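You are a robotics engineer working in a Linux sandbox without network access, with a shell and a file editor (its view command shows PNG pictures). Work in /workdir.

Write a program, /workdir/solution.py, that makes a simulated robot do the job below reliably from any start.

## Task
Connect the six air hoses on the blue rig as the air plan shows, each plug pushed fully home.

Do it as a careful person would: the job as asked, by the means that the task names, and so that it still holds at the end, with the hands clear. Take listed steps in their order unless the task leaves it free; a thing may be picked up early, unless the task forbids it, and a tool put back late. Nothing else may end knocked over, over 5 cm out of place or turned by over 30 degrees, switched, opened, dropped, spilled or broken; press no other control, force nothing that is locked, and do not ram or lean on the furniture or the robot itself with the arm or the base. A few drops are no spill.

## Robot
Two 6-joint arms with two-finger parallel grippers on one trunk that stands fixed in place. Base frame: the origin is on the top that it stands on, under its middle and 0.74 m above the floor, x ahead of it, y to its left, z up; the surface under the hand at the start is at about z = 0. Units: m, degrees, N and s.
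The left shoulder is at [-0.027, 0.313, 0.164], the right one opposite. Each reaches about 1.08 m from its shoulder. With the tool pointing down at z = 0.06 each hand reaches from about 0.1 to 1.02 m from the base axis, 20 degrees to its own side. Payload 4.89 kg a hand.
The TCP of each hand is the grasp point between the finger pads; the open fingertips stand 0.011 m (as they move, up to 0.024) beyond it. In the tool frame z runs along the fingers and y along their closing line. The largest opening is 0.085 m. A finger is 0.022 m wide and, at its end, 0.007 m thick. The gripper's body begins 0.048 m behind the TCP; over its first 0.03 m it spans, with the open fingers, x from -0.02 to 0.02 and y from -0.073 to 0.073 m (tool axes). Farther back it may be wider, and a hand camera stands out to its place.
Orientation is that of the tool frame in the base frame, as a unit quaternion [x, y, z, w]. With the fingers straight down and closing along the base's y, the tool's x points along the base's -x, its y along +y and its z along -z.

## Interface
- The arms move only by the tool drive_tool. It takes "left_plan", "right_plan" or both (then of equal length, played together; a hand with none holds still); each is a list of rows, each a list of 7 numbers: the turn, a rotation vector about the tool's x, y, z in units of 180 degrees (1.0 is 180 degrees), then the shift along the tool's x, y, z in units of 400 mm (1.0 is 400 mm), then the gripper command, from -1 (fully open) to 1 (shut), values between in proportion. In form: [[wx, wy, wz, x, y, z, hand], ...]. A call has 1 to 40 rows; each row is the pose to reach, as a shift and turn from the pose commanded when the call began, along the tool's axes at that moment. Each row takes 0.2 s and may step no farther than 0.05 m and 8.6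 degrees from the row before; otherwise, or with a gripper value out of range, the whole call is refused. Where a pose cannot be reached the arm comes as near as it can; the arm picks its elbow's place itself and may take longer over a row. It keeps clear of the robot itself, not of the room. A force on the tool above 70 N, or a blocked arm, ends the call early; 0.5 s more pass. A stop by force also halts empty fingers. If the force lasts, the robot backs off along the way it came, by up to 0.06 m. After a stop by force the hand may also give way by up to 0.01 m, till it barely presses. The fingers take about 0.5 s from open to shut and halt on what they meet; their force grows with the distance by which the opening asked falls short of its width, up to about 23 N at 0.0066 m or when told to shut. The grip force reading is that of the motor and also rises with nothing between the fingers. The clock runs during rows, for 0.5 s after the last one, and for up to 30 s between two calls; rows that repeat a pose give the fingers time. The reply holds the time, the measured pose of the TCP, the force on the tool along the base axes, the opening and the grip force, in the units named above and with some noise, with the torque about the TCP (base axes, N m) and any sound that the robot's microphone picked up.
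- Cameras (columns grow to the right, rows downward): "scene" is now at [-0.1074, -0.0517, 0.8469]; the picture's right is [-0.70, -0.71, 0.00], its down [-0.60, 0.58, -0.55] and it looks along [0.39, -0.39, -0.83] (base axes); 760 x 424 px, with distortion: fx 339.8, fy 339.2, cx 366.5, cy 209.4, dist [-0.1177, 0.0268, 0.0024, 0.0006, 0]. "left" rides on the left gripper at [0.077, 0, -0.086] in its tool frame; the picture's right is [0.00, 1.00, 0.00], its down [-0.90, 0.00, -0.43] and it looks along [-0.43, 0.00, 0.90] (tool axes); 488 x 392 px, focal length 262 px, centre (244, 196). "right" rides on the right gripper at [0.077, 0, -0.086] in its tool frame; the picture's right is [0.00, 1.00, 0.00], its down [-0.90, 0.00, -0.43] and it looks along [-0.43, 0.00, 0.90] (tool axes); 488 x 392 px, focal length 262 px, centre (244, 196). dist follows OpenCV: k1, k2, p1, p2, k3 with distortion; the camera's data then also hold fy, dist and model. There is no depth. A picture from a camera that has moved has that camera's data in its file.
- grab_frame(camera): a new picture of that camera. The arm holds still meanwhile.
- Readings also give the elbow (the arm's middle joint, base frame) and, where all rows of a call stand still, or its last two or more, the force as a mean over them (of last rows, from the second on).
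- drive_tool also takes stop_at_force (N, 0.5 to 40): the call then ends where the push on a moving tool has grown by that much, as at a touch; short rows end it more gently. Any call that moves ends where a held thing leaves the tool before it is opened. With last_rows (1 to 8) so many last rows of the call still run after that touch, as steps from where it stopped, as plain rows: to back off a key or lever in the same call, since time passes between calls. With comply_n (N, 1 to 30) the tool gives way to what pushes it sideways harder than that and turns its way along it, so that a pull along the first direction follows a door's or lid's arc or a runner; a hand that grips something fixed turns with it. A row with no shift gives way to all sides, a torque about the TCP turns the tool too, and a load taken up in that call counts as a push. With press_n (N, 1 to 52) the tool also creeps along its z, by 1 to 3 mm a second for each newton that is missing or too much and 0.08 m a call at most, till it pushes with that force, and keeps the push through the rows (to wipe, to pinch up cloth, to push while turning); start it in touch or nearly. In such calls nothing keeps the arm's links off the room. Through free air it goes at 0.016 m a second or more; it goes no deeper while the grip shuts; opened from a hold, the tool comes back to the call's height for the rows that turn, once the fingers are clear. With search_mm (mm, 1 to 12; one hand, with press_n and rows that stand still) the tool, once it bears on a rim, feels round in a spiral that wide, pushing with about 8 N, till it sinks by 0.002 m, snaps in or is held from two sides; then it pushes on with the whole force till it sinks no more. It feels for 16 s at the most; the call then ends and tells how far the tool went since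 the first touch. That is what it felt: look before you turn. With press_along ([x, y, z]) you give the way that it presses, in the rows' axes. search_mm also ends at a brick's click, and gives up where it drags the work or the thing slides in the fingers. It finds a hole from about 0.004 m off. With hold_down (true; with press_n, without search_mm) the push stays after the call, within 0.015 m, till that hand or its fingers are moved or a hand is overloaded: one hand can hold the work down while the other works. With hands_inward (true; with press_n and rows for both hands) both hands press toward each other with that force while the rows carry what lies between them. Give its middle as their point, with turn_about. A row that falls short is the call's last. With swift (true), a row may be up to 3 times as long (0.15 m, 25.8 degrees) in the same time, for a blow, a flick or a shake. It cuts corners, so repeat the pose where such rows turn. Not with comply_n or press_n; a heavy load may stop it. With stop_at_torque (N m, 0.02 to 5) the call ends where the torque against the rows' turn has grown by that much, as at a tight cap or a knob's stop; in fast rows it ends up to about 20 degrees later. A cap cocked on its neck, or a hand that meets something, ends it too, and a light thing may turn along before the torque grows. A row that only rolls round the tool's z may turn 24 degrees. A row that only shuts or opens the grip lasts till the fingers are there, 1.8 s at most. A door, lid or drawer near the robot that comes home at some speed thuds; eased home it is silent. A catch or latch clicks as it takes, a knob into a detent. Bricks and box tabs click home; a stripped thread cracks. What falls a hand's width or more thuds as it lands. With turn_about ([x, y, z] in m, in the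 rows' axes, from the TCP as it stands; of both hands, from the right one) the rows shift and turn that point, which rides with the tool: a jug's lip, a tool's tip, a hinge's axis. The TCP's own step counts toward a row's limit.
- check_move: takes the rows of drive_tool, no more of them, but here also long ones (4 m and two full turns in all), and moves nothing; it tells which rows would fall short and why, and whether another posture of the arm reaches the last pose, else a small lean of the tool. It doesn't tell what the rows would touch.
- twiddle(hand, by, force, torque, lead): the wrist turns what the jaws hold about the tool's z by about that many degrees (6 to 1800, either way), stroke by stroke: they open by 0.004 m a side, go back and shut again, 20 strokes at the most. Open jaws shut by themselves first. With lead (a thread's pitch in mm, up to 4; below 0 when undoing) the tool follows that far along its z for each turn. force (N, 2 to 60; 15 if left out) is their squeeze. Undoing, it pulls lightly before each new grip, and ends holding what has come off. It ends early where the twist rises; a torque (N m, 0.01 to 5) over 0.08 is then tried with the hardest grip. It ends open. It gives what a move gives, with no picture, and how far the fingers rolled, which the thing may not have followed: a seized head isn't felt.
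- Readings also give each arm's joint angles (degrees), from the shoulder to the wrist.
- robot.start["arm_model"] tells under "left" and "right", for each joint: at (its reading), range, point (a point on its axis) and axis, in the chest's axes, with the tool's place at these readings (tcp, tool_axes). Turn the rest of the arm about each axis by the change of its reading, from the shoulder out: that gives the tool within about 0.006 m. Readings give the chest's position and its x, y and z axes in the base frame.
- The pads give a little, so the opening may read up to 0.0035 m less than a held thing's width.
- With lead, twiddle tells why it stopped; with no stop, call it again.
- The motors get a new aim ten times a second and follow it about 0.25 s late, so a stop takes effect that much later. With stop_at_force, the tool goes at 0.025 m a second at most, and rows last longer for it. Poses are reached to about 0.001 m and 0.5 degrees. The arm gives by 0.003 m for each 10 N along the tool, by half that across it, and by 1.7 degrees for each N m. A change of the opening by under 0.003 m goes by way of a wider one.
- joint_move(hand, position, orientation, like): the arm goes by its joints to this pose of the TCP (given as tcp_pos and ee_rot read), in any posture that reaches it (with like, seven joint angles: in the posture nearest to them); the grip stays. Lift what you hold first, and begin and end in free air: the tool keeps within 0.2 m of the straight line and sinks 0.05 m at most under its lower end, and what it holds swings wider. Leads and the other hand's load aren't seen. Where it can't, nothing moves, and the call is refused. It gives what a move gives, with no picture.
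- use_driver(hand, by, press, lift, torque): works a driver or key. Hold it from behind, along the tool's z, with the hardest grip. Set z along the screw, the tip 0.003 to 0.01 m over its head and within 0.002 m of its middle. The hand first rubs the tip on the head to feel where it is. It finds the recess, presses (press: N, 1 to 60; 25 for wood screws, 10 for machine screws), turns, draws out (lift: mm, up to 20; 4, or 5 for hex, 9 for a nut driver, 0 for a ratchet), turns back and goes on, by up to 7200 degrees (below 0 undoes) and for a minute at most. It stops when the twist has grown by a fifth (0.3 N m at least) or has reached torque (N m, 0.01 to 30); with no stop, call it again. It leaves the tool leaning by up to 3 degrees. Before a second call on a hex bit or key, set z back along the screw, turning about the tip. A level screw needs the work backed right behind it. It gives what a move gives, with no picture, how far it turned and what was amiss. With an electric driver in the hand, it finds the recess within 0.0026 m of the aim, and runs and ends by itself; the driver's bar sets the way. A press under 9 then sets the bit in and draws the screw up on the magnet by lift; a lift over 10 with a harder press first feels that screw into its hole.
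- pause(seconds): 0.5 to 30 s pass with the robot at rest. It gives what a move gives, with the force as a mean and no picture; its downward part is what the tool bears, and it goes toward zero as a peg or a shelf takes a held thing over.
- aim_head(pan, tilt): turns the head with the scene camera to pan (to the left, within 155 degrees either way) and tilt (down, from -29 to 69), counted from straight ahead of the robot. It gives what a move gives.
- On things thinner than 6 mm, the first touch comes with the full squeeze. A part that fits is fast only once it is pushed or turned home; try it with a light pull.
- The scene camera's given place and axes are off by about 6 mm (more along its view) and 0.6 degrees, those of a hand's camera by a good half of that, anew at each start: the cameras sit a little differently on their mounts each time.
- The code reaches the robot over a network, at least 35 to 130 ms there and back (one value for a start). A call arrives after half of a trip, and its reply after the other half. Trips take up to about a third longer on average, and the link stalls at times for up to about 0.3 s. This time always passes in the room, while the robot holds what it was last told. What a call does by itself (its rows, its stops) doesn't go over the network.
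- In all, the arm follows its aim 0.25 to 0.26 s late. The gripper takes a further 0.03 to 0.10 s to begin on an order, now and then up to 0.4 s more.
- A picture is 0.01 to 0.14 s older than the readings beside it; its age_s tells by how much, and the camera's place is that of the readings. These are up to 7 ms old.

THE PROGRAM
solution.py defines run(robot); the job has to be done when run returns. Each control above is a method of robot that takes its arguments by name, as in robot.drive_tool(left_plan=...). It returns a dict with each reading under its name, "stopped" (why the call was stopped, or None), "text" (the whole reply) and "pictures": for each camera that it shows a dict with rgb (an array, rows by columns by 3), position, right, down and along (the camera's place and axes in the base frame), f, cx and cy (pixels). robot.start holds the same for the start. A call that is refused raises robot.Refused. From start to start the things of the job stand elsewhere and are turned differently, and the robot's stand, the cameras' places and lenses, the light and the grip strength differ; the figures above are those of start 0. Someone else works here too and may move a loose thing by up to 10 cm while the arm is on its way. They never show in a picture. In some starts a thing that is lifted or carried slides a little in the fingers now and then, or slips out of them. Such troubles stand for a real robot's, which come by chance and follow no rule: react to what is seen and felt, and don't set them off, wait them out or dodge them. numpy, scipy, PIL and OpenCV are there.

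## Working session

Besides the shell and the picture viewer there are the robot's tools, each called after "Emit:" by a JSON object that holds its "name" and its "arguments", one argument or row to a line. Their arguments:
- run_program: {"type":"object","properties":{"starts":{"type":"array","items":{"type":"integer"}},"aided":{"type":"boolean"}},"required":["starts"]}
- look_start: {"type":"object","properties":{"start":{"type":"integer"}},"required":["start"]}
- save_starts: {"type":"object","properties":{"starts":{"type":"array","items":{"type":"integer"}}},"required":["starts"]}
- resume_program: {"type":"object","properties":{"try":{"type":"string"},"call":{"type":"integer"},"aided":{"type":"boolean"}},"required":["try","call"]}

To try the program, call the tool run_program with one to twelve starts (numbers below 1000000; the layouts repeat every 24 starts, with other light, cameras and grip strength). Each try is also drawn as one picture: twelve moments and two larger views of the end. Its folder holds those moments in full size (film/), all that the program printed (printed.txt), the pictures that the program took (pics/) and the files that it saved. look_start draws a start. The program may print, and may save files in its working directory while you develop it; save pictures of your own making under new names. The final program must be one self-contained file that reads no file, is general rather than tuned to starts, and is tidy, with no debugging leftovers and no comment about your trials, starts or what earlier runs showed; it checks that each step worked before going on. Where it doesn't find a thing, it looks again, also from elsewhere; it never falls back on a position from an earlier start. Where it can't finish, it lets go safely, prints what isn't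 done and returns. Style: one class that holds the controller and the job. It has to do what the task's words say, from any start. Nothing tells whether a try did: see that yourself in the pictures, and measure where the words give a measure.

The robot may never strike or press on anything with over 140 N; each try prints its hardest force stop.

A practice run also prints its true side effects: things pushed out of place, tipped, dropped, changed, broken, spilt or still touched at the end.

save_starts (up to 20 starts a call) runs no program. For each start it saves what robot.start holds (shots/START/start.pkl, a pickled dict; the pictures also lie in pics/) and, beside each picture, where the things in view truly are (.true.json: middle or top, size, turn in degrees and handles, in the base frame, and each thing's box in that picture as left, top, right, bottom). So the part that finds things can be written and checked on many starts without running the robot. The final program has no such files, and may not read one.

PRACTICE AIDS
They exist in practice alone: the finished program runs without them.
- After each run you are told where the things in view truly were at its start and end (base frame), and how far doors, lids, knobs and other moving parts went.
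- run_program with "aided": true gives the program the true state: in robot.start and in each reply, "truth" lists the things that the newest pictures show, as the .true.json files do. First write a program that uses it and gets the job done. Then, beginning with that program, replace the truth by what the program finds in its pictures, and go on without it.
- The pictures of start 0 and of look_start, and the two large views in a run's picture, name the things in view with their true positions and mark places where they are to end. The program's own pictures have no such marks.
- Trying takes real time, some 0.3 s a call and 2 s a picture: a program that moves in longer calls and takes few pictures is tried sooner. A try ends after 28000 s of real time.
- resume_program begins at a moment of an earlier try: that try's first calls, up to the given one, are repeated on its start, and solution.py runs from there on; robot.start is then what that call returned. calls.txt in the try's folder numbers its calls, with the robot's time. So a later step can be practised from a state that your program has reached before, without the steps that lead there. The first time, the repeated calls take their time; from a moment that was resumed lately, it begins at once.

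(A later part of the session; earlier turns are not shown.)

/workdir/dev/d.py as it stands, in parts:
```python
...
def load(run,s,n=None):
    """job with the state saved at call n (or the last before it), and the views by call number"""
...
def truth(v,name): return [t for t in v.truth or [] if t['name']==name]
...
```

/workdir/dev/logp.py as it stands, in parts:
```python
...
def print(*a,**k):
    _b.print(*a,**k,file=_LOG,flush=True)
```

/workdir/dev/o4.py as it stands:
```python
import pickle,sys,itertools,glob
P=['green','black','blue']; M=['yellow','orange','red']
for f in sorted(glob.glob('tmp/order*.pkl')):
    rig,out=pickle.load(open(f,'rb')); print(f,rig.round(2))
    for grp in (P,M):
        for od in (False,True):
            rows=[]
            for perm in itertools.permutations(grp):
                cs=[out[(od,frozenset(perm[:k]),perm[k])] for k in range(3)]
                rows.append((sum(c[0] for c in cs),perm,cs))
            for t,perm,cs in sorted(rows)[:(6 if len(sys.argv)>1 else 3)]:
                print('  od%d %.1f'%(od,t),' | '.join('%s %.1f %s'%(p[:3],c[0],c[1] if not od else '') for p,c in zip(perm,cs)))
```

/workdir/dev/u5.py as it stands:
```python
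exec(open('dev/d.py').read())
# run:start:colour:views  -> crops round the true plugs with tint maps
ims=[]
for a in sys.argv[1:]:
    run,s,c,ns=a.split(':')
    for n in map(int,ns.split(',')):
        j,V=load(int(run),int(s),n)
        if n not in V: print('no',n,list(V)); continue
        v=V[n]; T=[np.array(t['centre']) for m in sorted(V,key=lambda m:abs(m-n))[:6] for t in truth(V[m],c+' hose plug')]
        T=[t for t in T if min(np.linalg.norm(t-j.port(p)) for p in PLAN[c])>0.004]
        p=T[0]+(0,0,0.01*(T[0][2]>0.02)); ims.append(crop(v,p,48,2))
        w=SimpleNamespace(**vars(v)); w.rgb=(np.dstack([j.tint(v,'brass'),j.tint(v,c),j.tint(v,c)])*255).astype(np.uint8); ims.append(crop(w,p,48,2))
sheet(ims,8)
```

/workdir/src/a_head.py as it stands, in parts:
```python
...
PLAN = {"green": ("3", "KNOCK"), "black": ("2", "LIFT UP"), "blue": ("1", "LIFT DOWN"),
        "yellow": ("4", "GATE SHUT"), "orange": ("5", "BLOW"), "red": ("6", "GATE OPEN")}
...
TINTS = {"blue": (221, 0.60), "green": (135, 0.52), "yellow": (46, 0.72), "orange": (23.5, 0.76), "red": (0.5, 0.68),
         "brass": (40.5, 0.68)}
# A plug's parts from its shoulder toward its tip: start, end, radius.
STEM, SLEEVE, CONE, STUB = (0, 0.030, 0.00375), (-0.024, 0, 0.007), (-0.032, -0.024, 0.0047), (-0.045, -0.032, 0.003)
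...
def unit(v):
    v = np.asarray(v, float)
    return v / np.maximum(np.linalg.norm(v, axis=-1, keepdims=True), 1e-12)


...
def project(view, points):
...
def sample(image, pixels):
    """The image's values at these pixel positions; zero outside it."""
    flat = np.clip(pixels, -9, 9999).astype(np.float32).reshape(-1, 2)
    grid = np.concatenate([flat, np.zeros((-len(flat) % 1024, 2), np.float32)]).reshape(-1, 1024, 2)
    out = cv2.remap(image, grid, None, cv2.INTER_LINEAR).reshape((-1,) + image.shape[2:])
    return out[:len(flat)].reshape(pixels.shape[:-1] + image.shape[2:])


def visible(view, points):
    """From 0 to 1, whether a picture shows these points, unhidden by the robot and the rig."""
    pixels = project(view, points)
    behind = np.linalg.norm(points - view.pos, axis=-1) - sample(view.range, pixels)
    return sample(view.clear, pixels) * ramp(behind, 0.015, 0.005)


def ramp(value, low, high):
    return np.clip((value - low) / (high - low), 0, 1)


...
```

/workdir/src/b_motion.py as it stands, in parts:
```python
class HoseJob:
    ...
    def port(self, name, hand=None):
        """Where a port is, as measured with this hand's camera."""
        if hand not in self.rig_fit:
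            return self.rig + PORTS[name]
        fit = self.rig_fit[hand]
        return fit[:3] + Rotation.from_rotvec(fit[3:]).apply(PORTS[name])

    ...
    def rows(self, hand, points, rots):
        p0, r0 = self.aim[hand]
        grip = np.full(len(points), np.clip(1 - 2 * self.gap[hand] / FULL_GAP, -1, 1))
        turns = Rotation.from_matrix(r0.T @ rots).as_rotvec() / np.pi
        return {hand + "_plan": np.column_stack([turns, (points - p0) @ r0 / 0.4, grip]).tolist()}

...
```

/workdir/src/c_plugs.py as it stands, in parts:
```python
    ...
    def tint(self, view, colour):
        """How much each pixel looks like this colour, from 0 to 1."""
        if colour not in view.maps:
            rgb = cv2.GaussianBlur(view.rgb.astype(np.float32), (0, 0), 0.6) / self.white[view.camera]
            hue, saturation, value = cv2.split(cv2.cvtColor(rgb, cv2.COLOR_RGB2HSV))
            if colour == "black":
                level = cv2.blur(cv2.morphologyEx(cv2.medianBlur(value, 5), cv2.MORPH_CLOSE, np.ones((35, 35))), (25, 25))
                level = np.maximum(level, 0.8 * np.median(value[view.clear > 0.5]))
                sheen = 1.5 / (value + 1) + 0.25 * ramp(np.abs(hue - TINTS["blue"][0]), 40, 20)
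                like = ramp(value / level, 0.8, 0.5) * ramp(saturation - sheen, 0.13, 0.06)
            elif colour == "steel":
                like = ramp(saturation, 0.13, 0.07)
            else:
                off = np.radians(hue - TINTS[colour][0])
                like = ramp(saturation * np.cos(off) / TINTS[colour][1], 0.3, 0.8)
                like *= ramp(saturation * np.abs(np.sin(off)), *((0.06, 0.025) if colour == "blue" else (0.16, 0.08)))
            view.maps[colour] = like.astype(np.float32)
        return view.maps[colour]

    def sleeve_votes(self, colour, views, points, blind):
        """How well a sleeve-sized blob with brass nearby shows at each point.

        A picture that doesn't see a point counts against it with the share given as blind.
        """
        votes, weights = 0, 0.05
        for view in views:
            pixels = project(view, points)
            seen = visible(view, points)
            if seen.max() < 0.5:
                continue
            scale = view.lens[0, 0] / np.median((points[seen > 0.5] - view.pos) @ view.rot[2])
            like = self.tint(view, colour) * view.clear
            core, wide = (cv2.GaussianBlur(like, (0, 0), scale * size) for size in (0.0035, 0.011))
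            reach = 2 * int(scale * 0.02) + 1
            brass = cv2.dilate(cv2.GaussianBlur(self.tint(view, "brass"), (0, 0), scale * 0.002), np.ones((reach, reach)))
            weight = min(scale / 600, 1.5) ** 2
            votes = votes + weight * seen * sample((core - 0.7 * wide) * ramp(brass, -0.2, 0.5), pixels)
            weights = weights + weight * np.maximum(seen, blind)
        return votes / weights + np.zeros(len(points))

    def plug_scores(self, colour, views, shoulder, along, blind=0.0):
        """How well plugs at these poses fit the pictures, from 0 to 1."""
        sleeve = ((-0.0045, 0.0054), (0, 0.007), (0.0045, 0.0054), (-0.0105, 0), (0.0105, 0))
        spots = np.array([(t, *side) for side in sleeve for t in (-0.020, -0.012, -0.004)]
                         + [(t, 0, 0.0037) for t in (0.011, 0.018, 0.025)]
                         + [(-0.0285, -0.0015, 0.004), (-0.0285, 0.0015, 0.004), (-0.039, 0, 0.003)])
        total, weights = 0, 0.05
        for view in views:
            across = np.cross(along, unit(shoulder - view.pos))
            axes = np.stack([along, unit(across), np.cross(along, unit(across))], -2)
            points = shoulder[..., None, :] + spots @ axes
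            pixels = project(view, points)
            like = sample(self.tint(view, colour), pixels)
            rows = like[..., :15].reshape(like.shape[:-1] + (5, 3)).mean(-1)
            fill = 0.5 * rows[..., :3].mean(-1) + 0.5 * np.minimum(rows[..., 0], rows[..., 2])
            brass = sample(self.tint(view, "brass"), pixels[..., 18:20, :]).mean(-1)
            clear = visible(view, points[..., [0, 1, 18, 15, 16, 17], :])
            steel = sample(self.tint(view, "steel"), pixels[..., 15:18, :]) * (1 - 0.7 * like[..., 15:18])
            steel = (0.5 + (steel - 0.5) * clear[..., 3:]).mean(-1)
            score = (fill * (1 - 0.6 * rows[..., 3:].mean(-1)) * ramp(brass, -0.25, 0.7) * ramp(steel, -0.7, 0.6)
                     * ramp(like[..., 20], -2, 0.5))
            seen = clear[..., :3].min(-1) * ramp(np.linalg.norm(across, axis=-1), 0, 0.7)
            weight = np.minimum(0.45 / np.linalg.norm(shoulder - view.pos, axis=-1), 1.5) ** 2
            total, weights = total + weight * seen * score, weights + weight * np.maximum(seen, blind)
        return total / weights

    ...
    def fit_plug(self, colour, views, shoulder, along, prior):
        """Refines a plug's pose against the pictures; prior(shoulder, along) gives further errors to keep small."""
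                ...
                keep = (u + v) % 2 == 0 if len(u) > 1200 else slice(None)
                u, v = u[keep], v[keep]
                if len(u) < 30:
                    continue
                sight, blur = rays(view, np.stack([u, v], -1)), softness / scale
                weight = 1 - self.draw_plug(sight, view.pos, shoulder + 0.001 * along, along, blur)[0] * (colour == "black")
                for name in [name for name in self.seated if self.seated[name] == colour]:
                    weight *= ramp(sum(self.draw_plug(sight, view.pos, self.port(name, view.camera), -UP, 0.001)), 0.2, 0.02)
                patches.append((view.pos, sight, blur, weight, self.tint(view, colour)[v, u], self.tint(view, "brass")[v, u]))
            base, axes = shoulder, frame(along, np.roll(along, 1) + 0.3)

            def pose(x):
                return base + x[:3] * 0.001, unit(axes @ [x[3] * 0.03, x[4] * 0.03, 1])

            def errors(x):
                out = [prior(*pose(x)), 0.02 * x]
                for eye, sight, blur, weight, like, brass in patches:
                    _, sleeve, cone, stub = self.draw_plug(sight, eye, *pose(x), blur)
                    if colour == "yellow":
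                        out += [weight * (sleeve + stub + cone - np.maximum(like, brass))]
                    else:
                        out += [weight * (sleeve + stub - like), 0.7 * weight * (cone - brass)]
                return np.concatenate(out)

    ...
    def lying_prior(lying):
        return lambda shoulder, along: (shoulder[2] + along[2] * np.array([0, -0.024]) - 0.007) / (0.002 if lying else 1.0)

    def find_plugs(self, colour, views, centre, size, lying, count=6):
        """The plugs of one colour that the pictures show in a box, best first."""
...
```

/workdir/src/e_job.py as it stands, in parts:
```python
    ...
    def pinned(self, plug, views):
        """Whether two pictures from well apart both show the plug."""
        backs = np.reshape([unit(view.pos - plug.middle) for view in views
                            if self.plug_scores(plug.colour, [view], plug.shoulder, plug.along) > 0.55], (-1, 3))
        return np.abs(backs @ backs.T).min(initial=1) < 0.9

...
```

View /workdir/tmp/m.png

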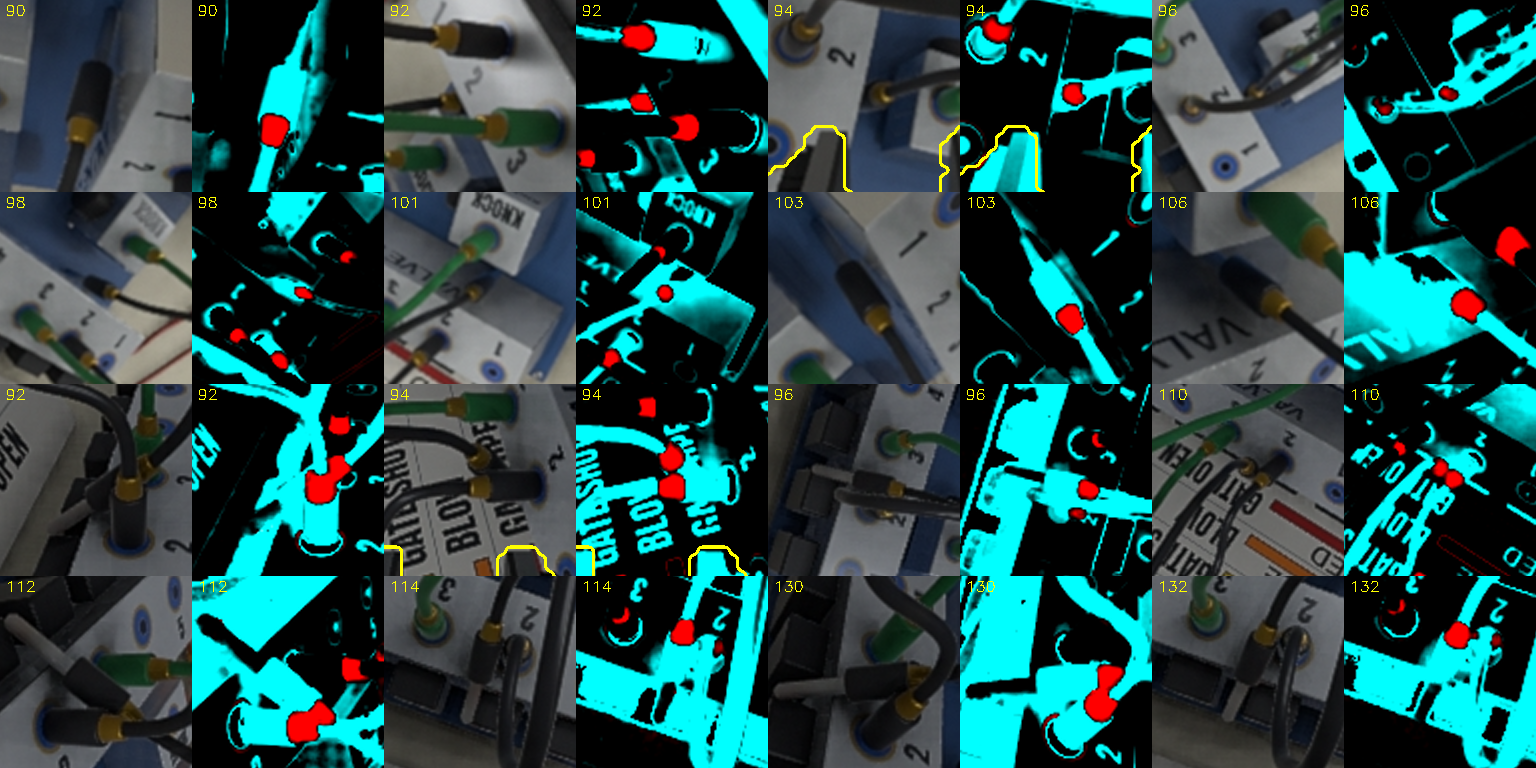

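```bash
cd /workdir; cat > dev/ed.py <<'E'
def sub(f,a,b,n=1):
    s=open(f).read(); assert s.count(a)>=1,(f,a); open(f,'w').write(s.replace(a,b) if n==0 else s.replace(a,b,n))
A='/workdir/src/a_head.py'; B='/workdir/src/b_motion.py'; C='/workdir/src/c_plugs.py'; D='/workdir/src/d_plan.py'; E='/workdir/src/e_job.py'
E
python3 - <<'EOF'
exec(open('dev/ed.py').read())
sub(A,'''# A plug's parts from''','''# How surely a patch of each colour belongs to the hose: shadows and parts of the rig are black too.
RARITY = {colour: 0.4 if colour == "black" else 1.0 for colour in PLAN}
# A plug's parts from''')
sub(C,'sample((core - 0.7 * wide) * ramp(brass, -0.2, 0.5), pixels)','sample((core - 0.7 * RARITY[colour] * wide) * ramp(brass, -0.2, 0.5), pixels)')
sub(C,'''            steel = sample(self.tint(view, "steel"), pixels[..., 15:18, :]) * (1 - 0.7 * like[..., 15:18])''','''            steel = sample(self.tint(view, "steel"), pixels[..., 15:18, :]) * (1 - 0.7 * RARITY[colour] * like[..., 15:18])''')
sub(C,'(1 - 0.6 * rows[..., 3:].mean(-1))','(1 - 0.6 * RARITY[colour] * rows[..., 3:].mean(-1))')
sub(C,'''                        out += [weight * (sleeve + stub - like), 0.7 * weight * (cone - brass)]''','''                        excess = (sleeve + stub - like) * np.where(sleeve + stub > like, 1, RARITY[colour])
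                        out += [weight * excess, 0.7 * weight * (cone - brass)]''')
sub(C,'''                rgb = cv2.GaussianBlur''','''                rgb = cv2.GaussianBlur''') if 0 else None
sub(C,'''                like = ramp(saturation, 0.13, 0.07)''','''                like = ramp(saturation - sheen, 0.13, 0.07)''')
sub(C,'''                sheen = 1.5 / (value + 1) + 0.25 * ramp(np.abs(hue - TINTS["blue"][0]), 40, 20)
''','')
sub(C,'''            if colour == "black":
                level''','''            sheen = 1.5 / (value + 1) + 0.25 * ramp(np.abs(hue - TINTS["blue"][0]), 40, 20)
            if colour == "black":
                level''')
EOF
cat > dev/u8.py <<'E'
exec(open('dev/d.py').read())
# run:start:colour:views -> find_plugs near the true loose plug
for a in sys.argv[1:]:
    run,s,c,ns=a.split(':'); ns=list(map(int,ns.split(',')))
    j,V=load(int(run),int(s),ns[0]); vs=[V[n] for n in ns]
    T=[t for m in sorted(V,key=lambda m:abs(m-ns[0]))[:6] for t in truth(V[m],c+' hose plug')]
    T=[t for t in T if min(np.linalg.norm(np.array(t['centre'])-j.port(p)) for p in PLAN[c])>0.004][0]
    ps=j.find_plugs(c,vs,np.array(T['centre'])+(0.01,0.01,0.015),(0.04,0.04,0.04),False,4)
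    print(a,T['centre'],T['tilt'],'|',' | '.join('%s e%.1f tilt%.0f %.2f pin%d'%(p.along.round(2),1000*np.linalg.norm(p.shoulder-T['centre']),np.degrees(np.arccos(-p.along[2])),p.score,j.pinned(p,vs)) for p in ps))
E
python3 dev/u8.py 23:2:black:90,92 23:2:black:90,92,94 23:2:black:101,103 23:2:black:101,103,106 23:2:black:113,115,118 23:21:black:92,94 23:21:black:92,94,96 23:21:black:110,112 23:21:black:110,112,114 23:21:black:128,130,132 22:2:black:110,112,114; ls tmp/*.pkl
```

```text
23:2:black:90,92 [0.383, -0.485, 0.039] 9 | [ 0.22 -0.05 -0.97] e3.3 tilt13 0.60 pin0 | [ 0.19  0.57 -0.8 ] e14.3 tilt37 0.58 pin0
23:2:black:90,92,94 [0.383, -0.485, 0.039] 9 | [ 0.22 -0.01 -0.97] e2.6 tilt13 0.45 pin0
23:2:black:101,103 [0.383, -0.485, 0.039] 9 | [ 0.12 -0.38 -0.92] e10.6 tilt23 0.67 pin0 | [ 0.19  0.61 -0.77] e16.6 tilt40 0.67 pin1
23:2:black:101,103,106 [0.383, -0.485, 0.039] 9 | [ 0.14 -0.45 -0.88] e14.2 tilt28 0.74 pin1 | [ 0.23  0.26 -0.94] e7.6 tilt20 0.72 pin1
23:2:black:113,115,118 [0.383, -0.485, 0.039] 9 | [ 0.12 -0.93 -0.34] e27.2 tilt70 0.47 pin0 | [ 0.41  0.29 -0.87] e12.1 tilt30 0.39 pin0 | [-0.34 -0.56  0.75] e57.0 tilt139 0.39 pin0 | [-0.17 -0.94 -0.29] e61.7 tilt73 0.35 pin0
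23:21:black:92,94 [0.439, -0.307, 0.078] 47 | [ 0.36 -0.39 -0.85] e7.2 tilt32 0.55 pin0
23:21:black:92,94,96 [0.439, -0.307, 0.078] 47 | [ 0.68  0.09 -0.73] e3.5 tilt43 0.69 pin1
23:21:black:110,112 [0.439, -0.307, 0.078] 47 | [ 0.66 -0.16 -0.73] e18.2 tilt43 0.67 pin0 | [ 0.5  -0.23 -0.83] e6.5 tilt33 0.53 pin0
23:21:black:110,112,114 [0.439, -0.307, 0.078] 47 | [ 0.7   0.03 -0.72] e3.0 tilt44 0.57 pin1
23:21:black:128,130,132 [0.439, -0.307, 0.078] 48 | [ 0.63  0.05 -0.78] e5.5 tilt39 0.64 pin1
22:2:black:110,112,114 [0.387, -0.496, 0.1] 16 | [ 0.08  0.29 -0.95] e1.6 tilt18 0.75 pin1
tmp/lab.pkl
tmp/order2.pkl
tmp/order21.pkl
tmp/rigs.pkl
```

```bash
cd /workdir; cat > dev/u9.py <<'E'
exec(open('dev/d.py').read())
def show(j,v,sh,al,tag):
    ac=unit(np.cross(al,unit(sh-v.pos))); rgb=v.rgb/j.white[v.camera]
    if visible(v,np.array([sh-0.012*al,sh-0.028*al])).min()<0.9: return
    f=lambda t,y: sample(rgb.astype(np.float32),project(v,np.array([sh+tt*al+y*ac for tt in t]))).mean(0)
    print(tag,v.n,'across',[int(f([-0.018,-0.012,-0.006],y)[1]) for y in (-0.0105,-0.0085,-0.005,-0.0025,0,0.0025,0.005,0.0085,0.0105)],'cone',f([-0.028],0).round(),'stem',f([0.01,0.018],0).round(),'sleeve',f([-0.012],0).round())
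for run,s,ns,sh,al in ((23,2,[90,92,94,96,98,101,103,106,113,115,118],(0.383,-0.485,0.039),(0.15,0,-0.99)),(23,21,[92,94,96,110,112,114,130,132],(0.439,-0.307,0.078),(0.72,0.05,-0.68)),
   (23,2,[72,74,76],(0.1933,-0.3829,0.007),(-0.97,-0.23,0)),(23,21,[74,76,78],(0.3382,-0.1728,0.007),(-0.93,0.37,0)),(22,2,[110,112,114],(0.387,-0.496,0.1),(0.08,0.29,-0.95))):
    j,V=load(run,s,ns[0])
    for n in ns: show(j,V[n],np.array(sh),unit(al),(run,s))
E
python3 dev/u9.py
```

```text
(23, 2) 90 across [54, 46, 15, 17, 22, 26, 25, 55, 55] cone [108.  84.  30.] stem [31. 36. 47.] sleeve [21. 20. 22.]
(23, 2) 94 across [93, 84, 54, 39, 29, 35, 44, 28, 27] cone [57. 45. 19.] stem [132. 133. 134.] sleeve [30. 28. 27.]
(23, 2) 96 across [56, 56, 36, 36, 46, 51, 33, 32, 40] cone [59. 50. 33.] stem [52. 52. 50.] sleeve [51. 44. 30.]
(23, 2) 98 across [75, 73, 29, 23, 21, 19, 31, 86, 126] cone [91. 73. 35.] stem [36. 45. 60.] sleeve [14. 16. 17.]
(23, 2) 101 across [65, 64, 41, 41, 37, 28, 23, 39, 39] cone [59. 47. 26.] stem [27. 38. 56.] sleeve [44. 41. 39.]
(23, 2) 103 across [59, 55, 14, 17, 22, 25, 23, 55, 55] cone [110.  88.  37.] stem [33. 39. 50.] sleeve [18. 19. 21.]
(23, 2) 106 across [67, 68, 16, 18, 14, 11, 10, 33, 31] cone [88. 68. 26.] stem [57. 61. 69.] sleeve [ 9. 11. 14.]
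(23, 2) 113 across [58, 54, 26, 27, 32, 32, 29, 37, 37] cone [81. 64. 34.] stem [28. 35. 48.] sleeve [29. 28. 31.]
(23, 2) 118 across [67, 67, 27, 23, 22, 18, 14, 41, 38] cone [66. 51. 20.] stem [20. 31. 48.] sleeve [11. 13. 17.]
(23, 21) 92 across [25, 25, 19, 16, 28, 45, 37, 30, 20] cone [85. 68. 37.] stem [44. 41. 38.] sleeve [65. 50. 26.]
(23, 21) 94 across [62, 62, 31, 23, 20, 25, 17, 55, 74] cone [14. 10.  3.] stem [21. 20. 21.] sleeve [19. 19. 18.]
(23, 21) 96 across [60, 58, 16, 18, 19, 19, 31, 20, 21] cone [76. 59. 24.] stem [68. 64. 60.] sleeve [19. 19. 20.]
(23, 21) 110 across [83, 105, 32, 37, 34, 28, 23, 42, 44] cone [26. 20. 13.] stem [60. 45. 16.] sleeve [46. 34. 16.]
(23, 21) 112 across [37, 38, 21, 20, 17, 12, 12, 38, 31] cone [60. 47. 21.] stem [60. 58. 56.] sleeve [18. 19. 19.]
(23, 21) 114 across [53, 50, 15, 16, 19, 21, 21, 17, 25] cone [77. 60. 25.] stem [59. 52. 48.] sleeve [17. 18. 17.]
(23, 21) 130 across [39, 46, 15, 16, 13, 9, 8, 22, 23] cone [36. 27. 14.] stem [48. 45. 42.] sleeve [14. 13. 15.]
(23, 21) 132 across [56, 48, 26, 26, 30, 28, 33, 26, 30] cone [14. 15. 14.] stem [20. 19. 19.] sleeve [29. 25. 23.]
(23, 2) 72 across [86, 79, 27, 48, 55, 31, 28, 74, 85] cone [117.  89.  26.] stem [132. 131. 130.] sleeve [61. 61. 61.]
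(23, 2) 74 across [101, 78, 24, 29, 53, 63, 36, 128, 127] cone [137. 108.  38.] stem [109. 108. 106.] sleeve [55. 54. 56.]
(23, 2) 76 across [80, 74, 27, 32, 39, 27, 24, 68, 71] cone [186. 150.  61.] stem [83. 82. 81.] sleeve [37. 37. 39.]
(23, 21) 74 across [76, 67, 26, 40, 50, 26, 20, 75, 83] cone [78. 59. 17.] stem [140. 138. 134.] sleeve [56. 56. 57.]
(23, 21) 76 across [56, 35, 15, 24, 38, 42, 21, 96, 96] cone [70. 52. 11.] stem [153. 151. 146.] sleeve [37. 36. 38.]
(23, 21) 78 across [70, 65, 25, 36, 39, 24, 23, 76, 78] cone [162. 144.  79.] stem [82. 81. 81.] sleeve [43. 43. 44.]
(22, 2) 112 across [82, 79, 41, 39, 36, 32, 29, 136, 135] cone [122.  94.  32.] stem [108. 105. 101.] sleeve [38. 37. 38.]
(22, 2) 114 across [178, 182, 22, 22, 23, 25, 32, 186, 184] cone [88. 66. 17.] stem [77. 79. 83.] sleeve [25. 24. 25.]
```

```bash
cd /workdir; L="23:2:black:90,92 23:2:black:90,92,94 23:2:black:101,103 23:2:black:101,103,106 23:2:black:113,115,118 23:21:black:92,94 23:21:black:92,94,96 23:21:black:110,112 23:21:black:110,112,114 23:21:black:128,130,132 22:2:black:110,112,114"
sed -i 's/level = np.maximum(level, 0.8 \* np.median/level = np.maximum(level, 0.4 * np.median/' src/c_plugs.py
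python3 dev/u8.py $L;  python3 dev/u5.py 23:2:black:90,92,94,96,98,101,103,106 23:21:black:92,94,96,110,112,114,130,132; ls tmp/*.pkl
```

```text
23:2:black:90,92 [0.383, -0.485, 0.039] 9 | [ 0.19 -0.11 -0.97] e4.5 tilt13 0.61 pin0 | [ 0.18 -0.01 -0.98] e22.6 tilt10 0.61 pin0
23:2:black:90,92,94 [0.383, -0.485, 0.039] 9 | [ 0.19 -0.03 -0.98] e2.1 tilt11 0.46 pin0
23:2:black:101,103 [0.383, -0.485, 0.039] 9 | [ 0.14 -0.25 -0.96] e11.0 tilt17 0.71 pin0 | [ 0.19  0.61 -0.77] e16.5 tilt40 0.68 pin1
23:2:black:101,103,106 [0.383, -0.485, 0.039] 9 | [ 0.13 -0.45 -0.88] e13.5 tilt28 0.70 pin1 | [ 0.33  0.27 -0.91] e8.9 tilt25 0.50 pin1
23:2:black:113,115,118 [0.383, -0.485, 0.039] 9 | [ 0.16 -0.92 -0.35] e26.0 tilt70 0.46 pin1 | [ 0.41  0.29 -0.87] e12.0 tilt30 0.40 pin0 | [-0.08 -0.9   0.43] e42.5 tilt115 0.33 pin0
23:21:black:92,94 [0.439, -0.307, 0.078] 47 | [ 0.36 -0.39 -0.85] e7.2 tilt32 0.55 pin0
23:21:black:92,94,96 [0.439, -0.307, 0.078] 47 | [ 0.68  0.1  -0.72] e3.5 tilt44 0.68 pin1
23:21:black:110,112 [0.439, -0.307, 0.078] 47 | [ 0.66 -0.16 -0.73] e18.2 tilt43 0.67 pin0 | [ 0.5  -0.23 -0.83] e6.5 tilt33 0.54 pin0
23:21:black:110,112,114 [0.439, -0.307, 0.078] 47 | [ 0.7   0.02 -0.72] e3.1 tilt44 0.57 pin1
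23:21:black:128,130,132 [0.439, -0.307, 0.078] 48 | [ 0.61 -0.02 -0.8 ] e5.6 tilt37 0.69 pin1 | [ 0.94  0.33 -0.06] e18.3 tilt86 0.58 pin1
22:2:black:110,112,114 [0.387, -0.496, 0.1] 16 | [ 0.08  0.29 -0.95] e1.6 tilt18 0.75 pin1
tmp/lab.pkl
tmp/order2.pkl
tmp/order21.pkl
tmp/rigs.pkl
```

View /workdir/tmp/m.png

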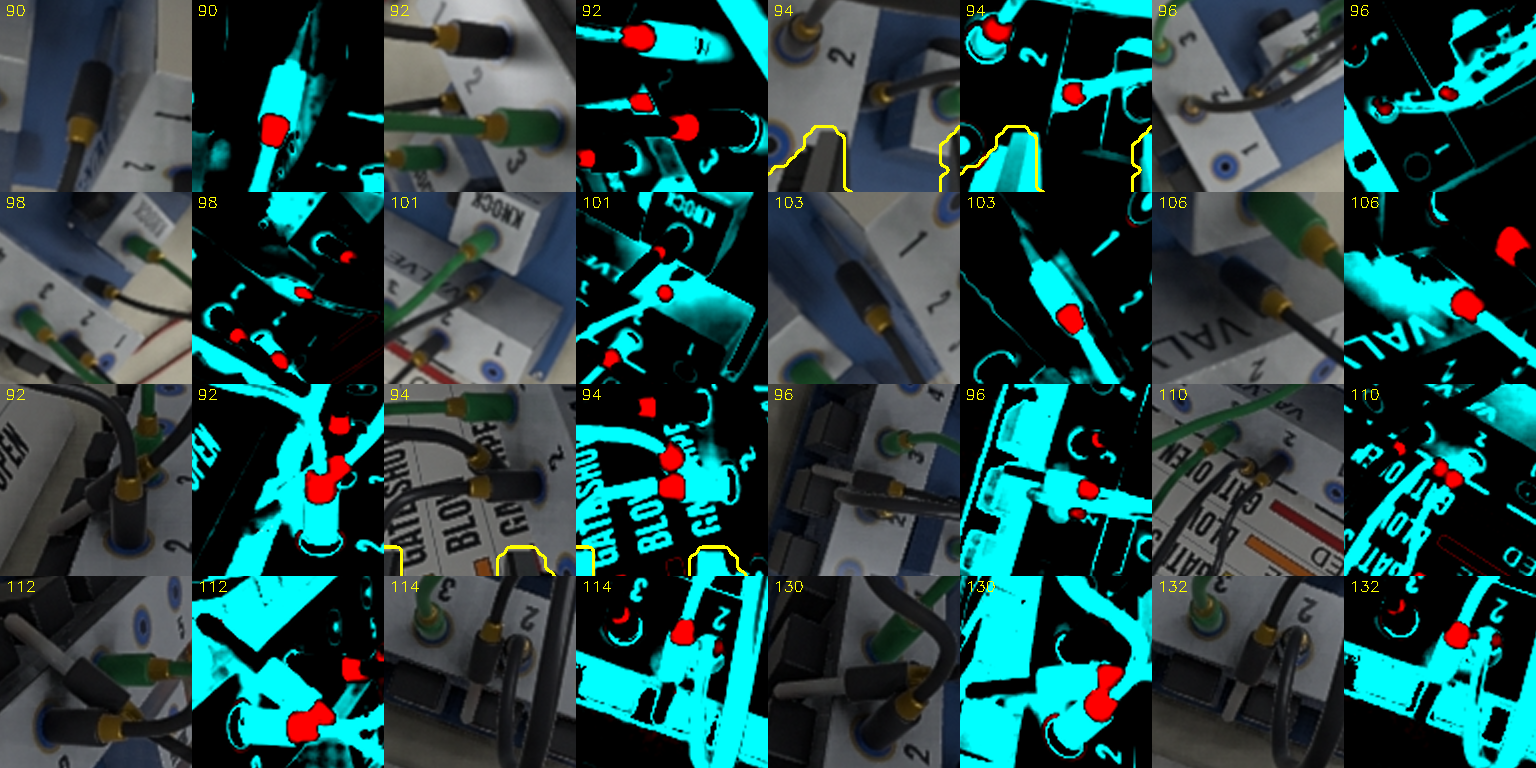

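```bash
cd /workdir; python3 - <<'EOF'
exec(open('dev/ed.py').read())
sub(A,'''# How surely a patch of each colour belongs to the hose: shadows and parts of the rig are black too.
RARITY = {colour: 0.4 if colour == "black" else 1.0 for colour in PLAN}
''','''# What must not show beside a plug. Shadows are black too, but less so than a black plug.
BESIDE = {colour: "blackest" if colour == "black" else colour for colour in PLAN}
''')
sub(C,'''            like = self.tint(view, colour) * view.clear
            core, wide = (cv2.GaussianBlur(like, (0, 0), scale * size) for size in (0.0035, 0.011))''','''            core, wide = (cv2.GaussianBlur(self.tint(view, name) * view.clear, (0, 0), scale * size)
                          for name, size in ((colour, 0.0035), (BESIDE[colour], 0.011)))''')
sub(C,'0.7 * RARITY[colour] * wide','0.7 * wide')
sub(C,'''            rows = like[..., :15].reshape(like.shape[:-1] + (5, 3)).mean(-1)
            fill = 0.5 * rows[..., :3].mean(-1) + 0.5''','''            rows = like[..., :9].reshape(like.shape[:-1] + (3, 3)).mean(-1)
            stray = sample(self.tint(view, BESIDE[colour]), pixels[..., 9:18, :])
            fill = 0.5 * rows.mean(-1) + 0.5''')
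sub(C,'(1 - 0.7 * RARITY[colour] * like[..., 15:18])','(1 - 0.7 * stray[..., 6:])')
sub(C,'(1 - 0.6 * RARITY[colour] * rows[..., 3:].mean(-1))','(1 - 0.6 * stray[..., :6].mean(-1))')
sub(C,'''                        excess = (sleeve + stub - like) * np.where(sleeve + stub > like, 1, RARITY[colour])
''','''                        excess = (sleeve + stub) * (1 - like) - (1 - sleeve - stub) * stray
''')
sub(C,'''                patches.append((view.pos, sight, blur, weight, self.tint(view, colour)[v, u], self.tint(view, "brass")[v, u]))''','''                maps = [self.tint(view, name)[v, u] for name in (colour, BESIDE[colour], "brass")]
                patches.append((view.pos, sight, blur, weight, *maps))''')
sub(C,'weight, like, brass in patches','weight, like, stray, brass in patches')
sub(C,'0.4 * np.median','0.6 * np.median')
sub(C,'''            elif colour == "steel":''','''            elif colour == "blackest":
                darkest = cv2.erode(cv2.medianBlur(value, 5), cv2.getStructuringElement(cv2.MORPH_ELLIPSE, (17, 17)))
                like = self.tint(view, "black") * ramp(value / (darkest + 3), 1.9, 1.3)
            elif colour == "steel":''')
EOF
L="23:2:black:90,92 23:2:black:90,92,94 23:2:black:101,103 23:2:black:101,103,106 23:2:black:113,115,118 23:21:black:92,94 23:21:black:92,94,96 23:21:black:110,112 23:21:black:110,112,114 23:21:black:128,130,132 22:2:black:110,112,114"
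sed -i "s/np.dstack(\[j.tint(v,'brass'),j.tint(v,c),j.tint(v,c)\])/np.dstack([j.tint(v,'brass'),j.tint(v,BESIDE[c]),j.tint(v,c)])/" dev/u5.py
python3 dev/u8.py $L;  python3 dev/u5.py 23:2:black:90,92,94,96,98,101,103,106 23:2:black:72,74,76,113; ls tmp/*.pkl
```

```text
23:2:black:90,92 [0.383, -0.485, 0.039] 9 | [ 0.19 -0.1  -0.98] e4.1 tilt13 0.65 pin0 | [ 0.17  0.08 -0.98] e27.6 tilt11 0.64 pin0
23:2:black:90,92,94 [0.383, -0.485, 0.039] 9 | [ 0.17 -0.02 -0.99] e28.6 tilt10 0.49 pin0 | [ 0.18  0.01 -0.98] e1.3 tilt11 0.49 pin0
23:2:black:101,103 [0.383, -0.485, 0.039] 9 | [ 0.13 -0.19 -0.97] e13.1 tilt13 0.69 pin0 | [ 0.16  0.62 -0.77] e16.4 tilt40 0.50 pin0 | [ 0.19 -0.13 -0.97] e17.9 tilt13 0.48 pin0
23:2:black:101,103,106 [0.383, -0.485, 0.039] 9 | [ 0.13 -0.43 -0.89] e14.6 tilt27 0.59 pin0
23:2:black:113,115,118 [0.383, -0.485, 0.039] 9 | [ 0.14 -0.93 -0.33] e27.6 tilt70 0.38 pin0 | [ 0.22  0.09 -0.97] e3.8 tilt13 0.33 pin0
23:21:black:92,94 [0.439, -0.307, 0.078] 47 | [ 0.62  0.31 -0.72] e11.6 tilt44 0.34 pin0
23:21:black:92,94,96 [0.439, -0.307, 0.078] 47 | [ 0.38 -0.34 -0.86] e5.2 tilt30 0.46 pin0
23:21:black:110,112 [0.439, -0.307, 0.078] 47 | [ 0.57 -0.18 -0.8 ] e13.9 tilt37 0.69 pin0 | [ 0.51 -0.23 -0.83] e7.5 tilt34 0.48 pin0
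23:21:black:110,112,114 [0.439, -0.307, 0.078] 47 | [ 0.71  0.04 -0.71] e2.6 tilt45 0.53 pin0
23:21:black:128,130,132 [0.439, -0.307, 0.078] 48 | [ 0.66 -0.01 -0.75] e4.5 tilt41 0.61 pin0
22:2:black:110,112,114 [0.387, -0.496, 0.1] 16 | [ 0.09  0.29 -0.95] e1.6 tilt18 0.67 pin1
tmp/lab.pkl
tmp/order2.pkl
tmp/order21.pkl
tmp/rigs.pkl
```

View /workdir/tmp/m.png

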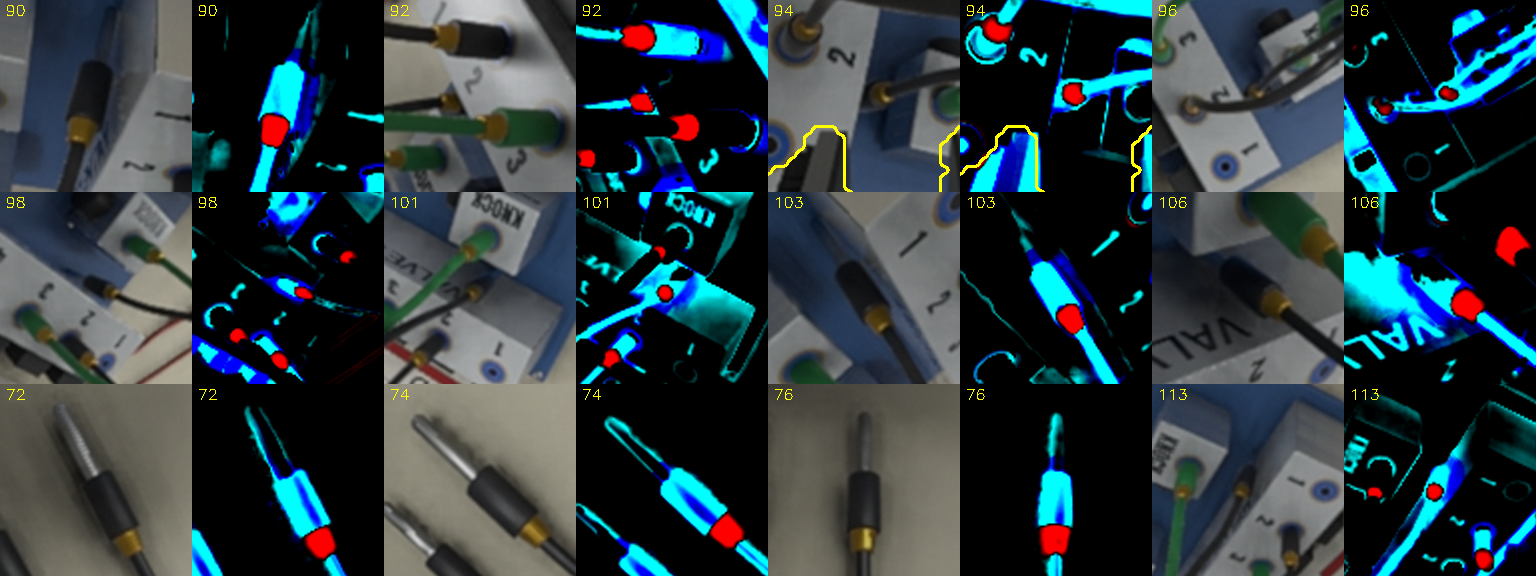

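```bash
cd /workdir; cat > dev/u10.py <<'E'
exec(open('dev/d.py').read())
for run,s,sets,sh,al in ((23,2,[(90,92),(90,92,94),(101,103),(101,103,106),(113,115,118)],(0.383,-0.485,0.039),(0.17,0,-0.99)),(23,21,[(92,94),(92,94,96),(110,112),(110,112,114),(128,130,132)],(0.439,-0.307,0.078),(0.72,0.05,-0.68))):
  for ns in sets:
    j,V=load(run,s,ns[0]); vs=[V[n] for n in ns]; a,b=np.array(sh),unit(al)
    s0=[round(float(j.plug_scores('black',[v],a,b)),2) for v in vs]
    a2,b2=j.fit_plug('black',vs,a,b,j.lying_prior(False))
    print(run,s,ns,s0,'->',((a2-a)*1000).round(1),b2.round(2),[round(float(j.plug_scores('black',[v],a2,b2)),2) for v in vs],'%.2f'%j.plug_scores('black',vs,a2,b2,0.5),'vis',[visible(v,np.array([a,a-0.012*b,a-0.028*b])).round(1).tolist() for v in vs], [round(float(unit(v.pos-a)@-b),2) for v in vs])
E
python3 dev/u10.py
```

```text
23 2 (90, 92) [0.85, 0.0] -> [ 1.1 -3.5 -1.7] [ 0.19 -0.1  -0.98] [0.97, 0.0] 0.65 vis [[1.0, 1.0, 1.0], [0.0, 0.0, 1.0]] [0.56, 0.55]
23 2 (90, 92, 94) [0.85, 0.0, 0.32] -> [ 0.6 -0.3 -1.1] [ 0.18  0.01 -0.98] [0.97, 0.0, 0.0] 0.49 vis [[1.0, 1.0, 1.0], [0.0, 0.0, 1.0], [0.4, 1.0, 1.0]] [0.56, 0.55, 0.9]
23 2 (101, 103) [0.26, 0.68] -> [ 0.5 -6.4 -3.3] [ 0.14 -0.09 -0.99] [0.22, 0.9] 0.70 vis [[1.0, 1.0, 1.0], [1.0, 1.0, 1.0]] [0.88, 0.59]
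23 2 (101, 103, 106) [0.26, 0.68, 0.26] -> [  0.4 -13.4   0. ] [ 0.13 -0.42 -0.9 ] [0.22, 0.81, 0.58] 0.60 vis [[1.0, 1.0, 1.0], [1.0, 1.0, 1.0], [1.0, 1.0, 1.0]] [0.88, 0.59, 0.7]
23 2 (113, 115, 118) [0.48, 0.0, 0.12] -> [3.9 5.9 0.4] [ 0.27  0.18 -0.95] [0.84, 0.0, 0.21] 0.39 vis [[1.0, 1.0, 1.0], [0.0, 0.0, 1.0], [1.0, 1.0, 1.0]] [0.8, 0.49, 0.82]
23 21 (92, 94) [0.24, 0.53] -> [-2.1  6.3 -1.3] [ 0.66  0.21 -0.72] [0.44, 0.66] 0.55 vis [[1.0, 1.0, 1.0], [1.0, 1.0, 1.0]] [0.54, 0.83]
23 21 (92, 94, 96) [0.24, 0.53, 0.67] -> [ 1.   1.7 -1.7] [ 0.72  0.08 -0.69] [0.36, 0.54, 0.68] 0.52 vis [[1.0, 1.0, 1.0], [1.0, 1.0, 1.0], [1.0, 1.0, 1.0]] [0.54, 0.83, 0.41]
23 21 (110, 112) [0.05, 0.64] -> [ 1.7  1.2 -1.6] [ 0.73  0.07 -0.68] [0.04, 0.53] 0.42 vis [[1.0, 1.0, 1.0], [1.0, 1.0, 1.0]] [0.95, 0.07]
23 21 (110, 112, 114) [0.05, 0.64, 0.63] -> [ 1.4  0.5 -2. ] [ 0.72  0.05 -0.69] [0.06, 0.52, 0.66] 0.52 vis [[1.0, 1.0, 1.0], [1.0, 1.0, 1.0], [1.0, 1.0, 1.0]] [0.95, 0.07, 0.6]
23 21 (128, 130, 132) [0.05, 0.62, 0.15] -> [ 0.7 -0.3 -3.3] [ 0.65  0.   -0.76] [0.09, 0.88, 0.43] 0.59 vis [[1.0, 1.0, 1.0], [1.0, 1.0, 1.0], [1.0, 1.0, 1.0]] [0.95, 0.25, 0.6]
```

```bash
cd /workdir; python3 dev/o4.py 1 | sed -n '/order8\|order13\|order12\|order14/,+24p' | head -80; cat tmp/o_a.txt; pgrep -af o3.py
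```

```text
2 [ 0.3541 -0.5606  0.    ] 542.9314732551575
```

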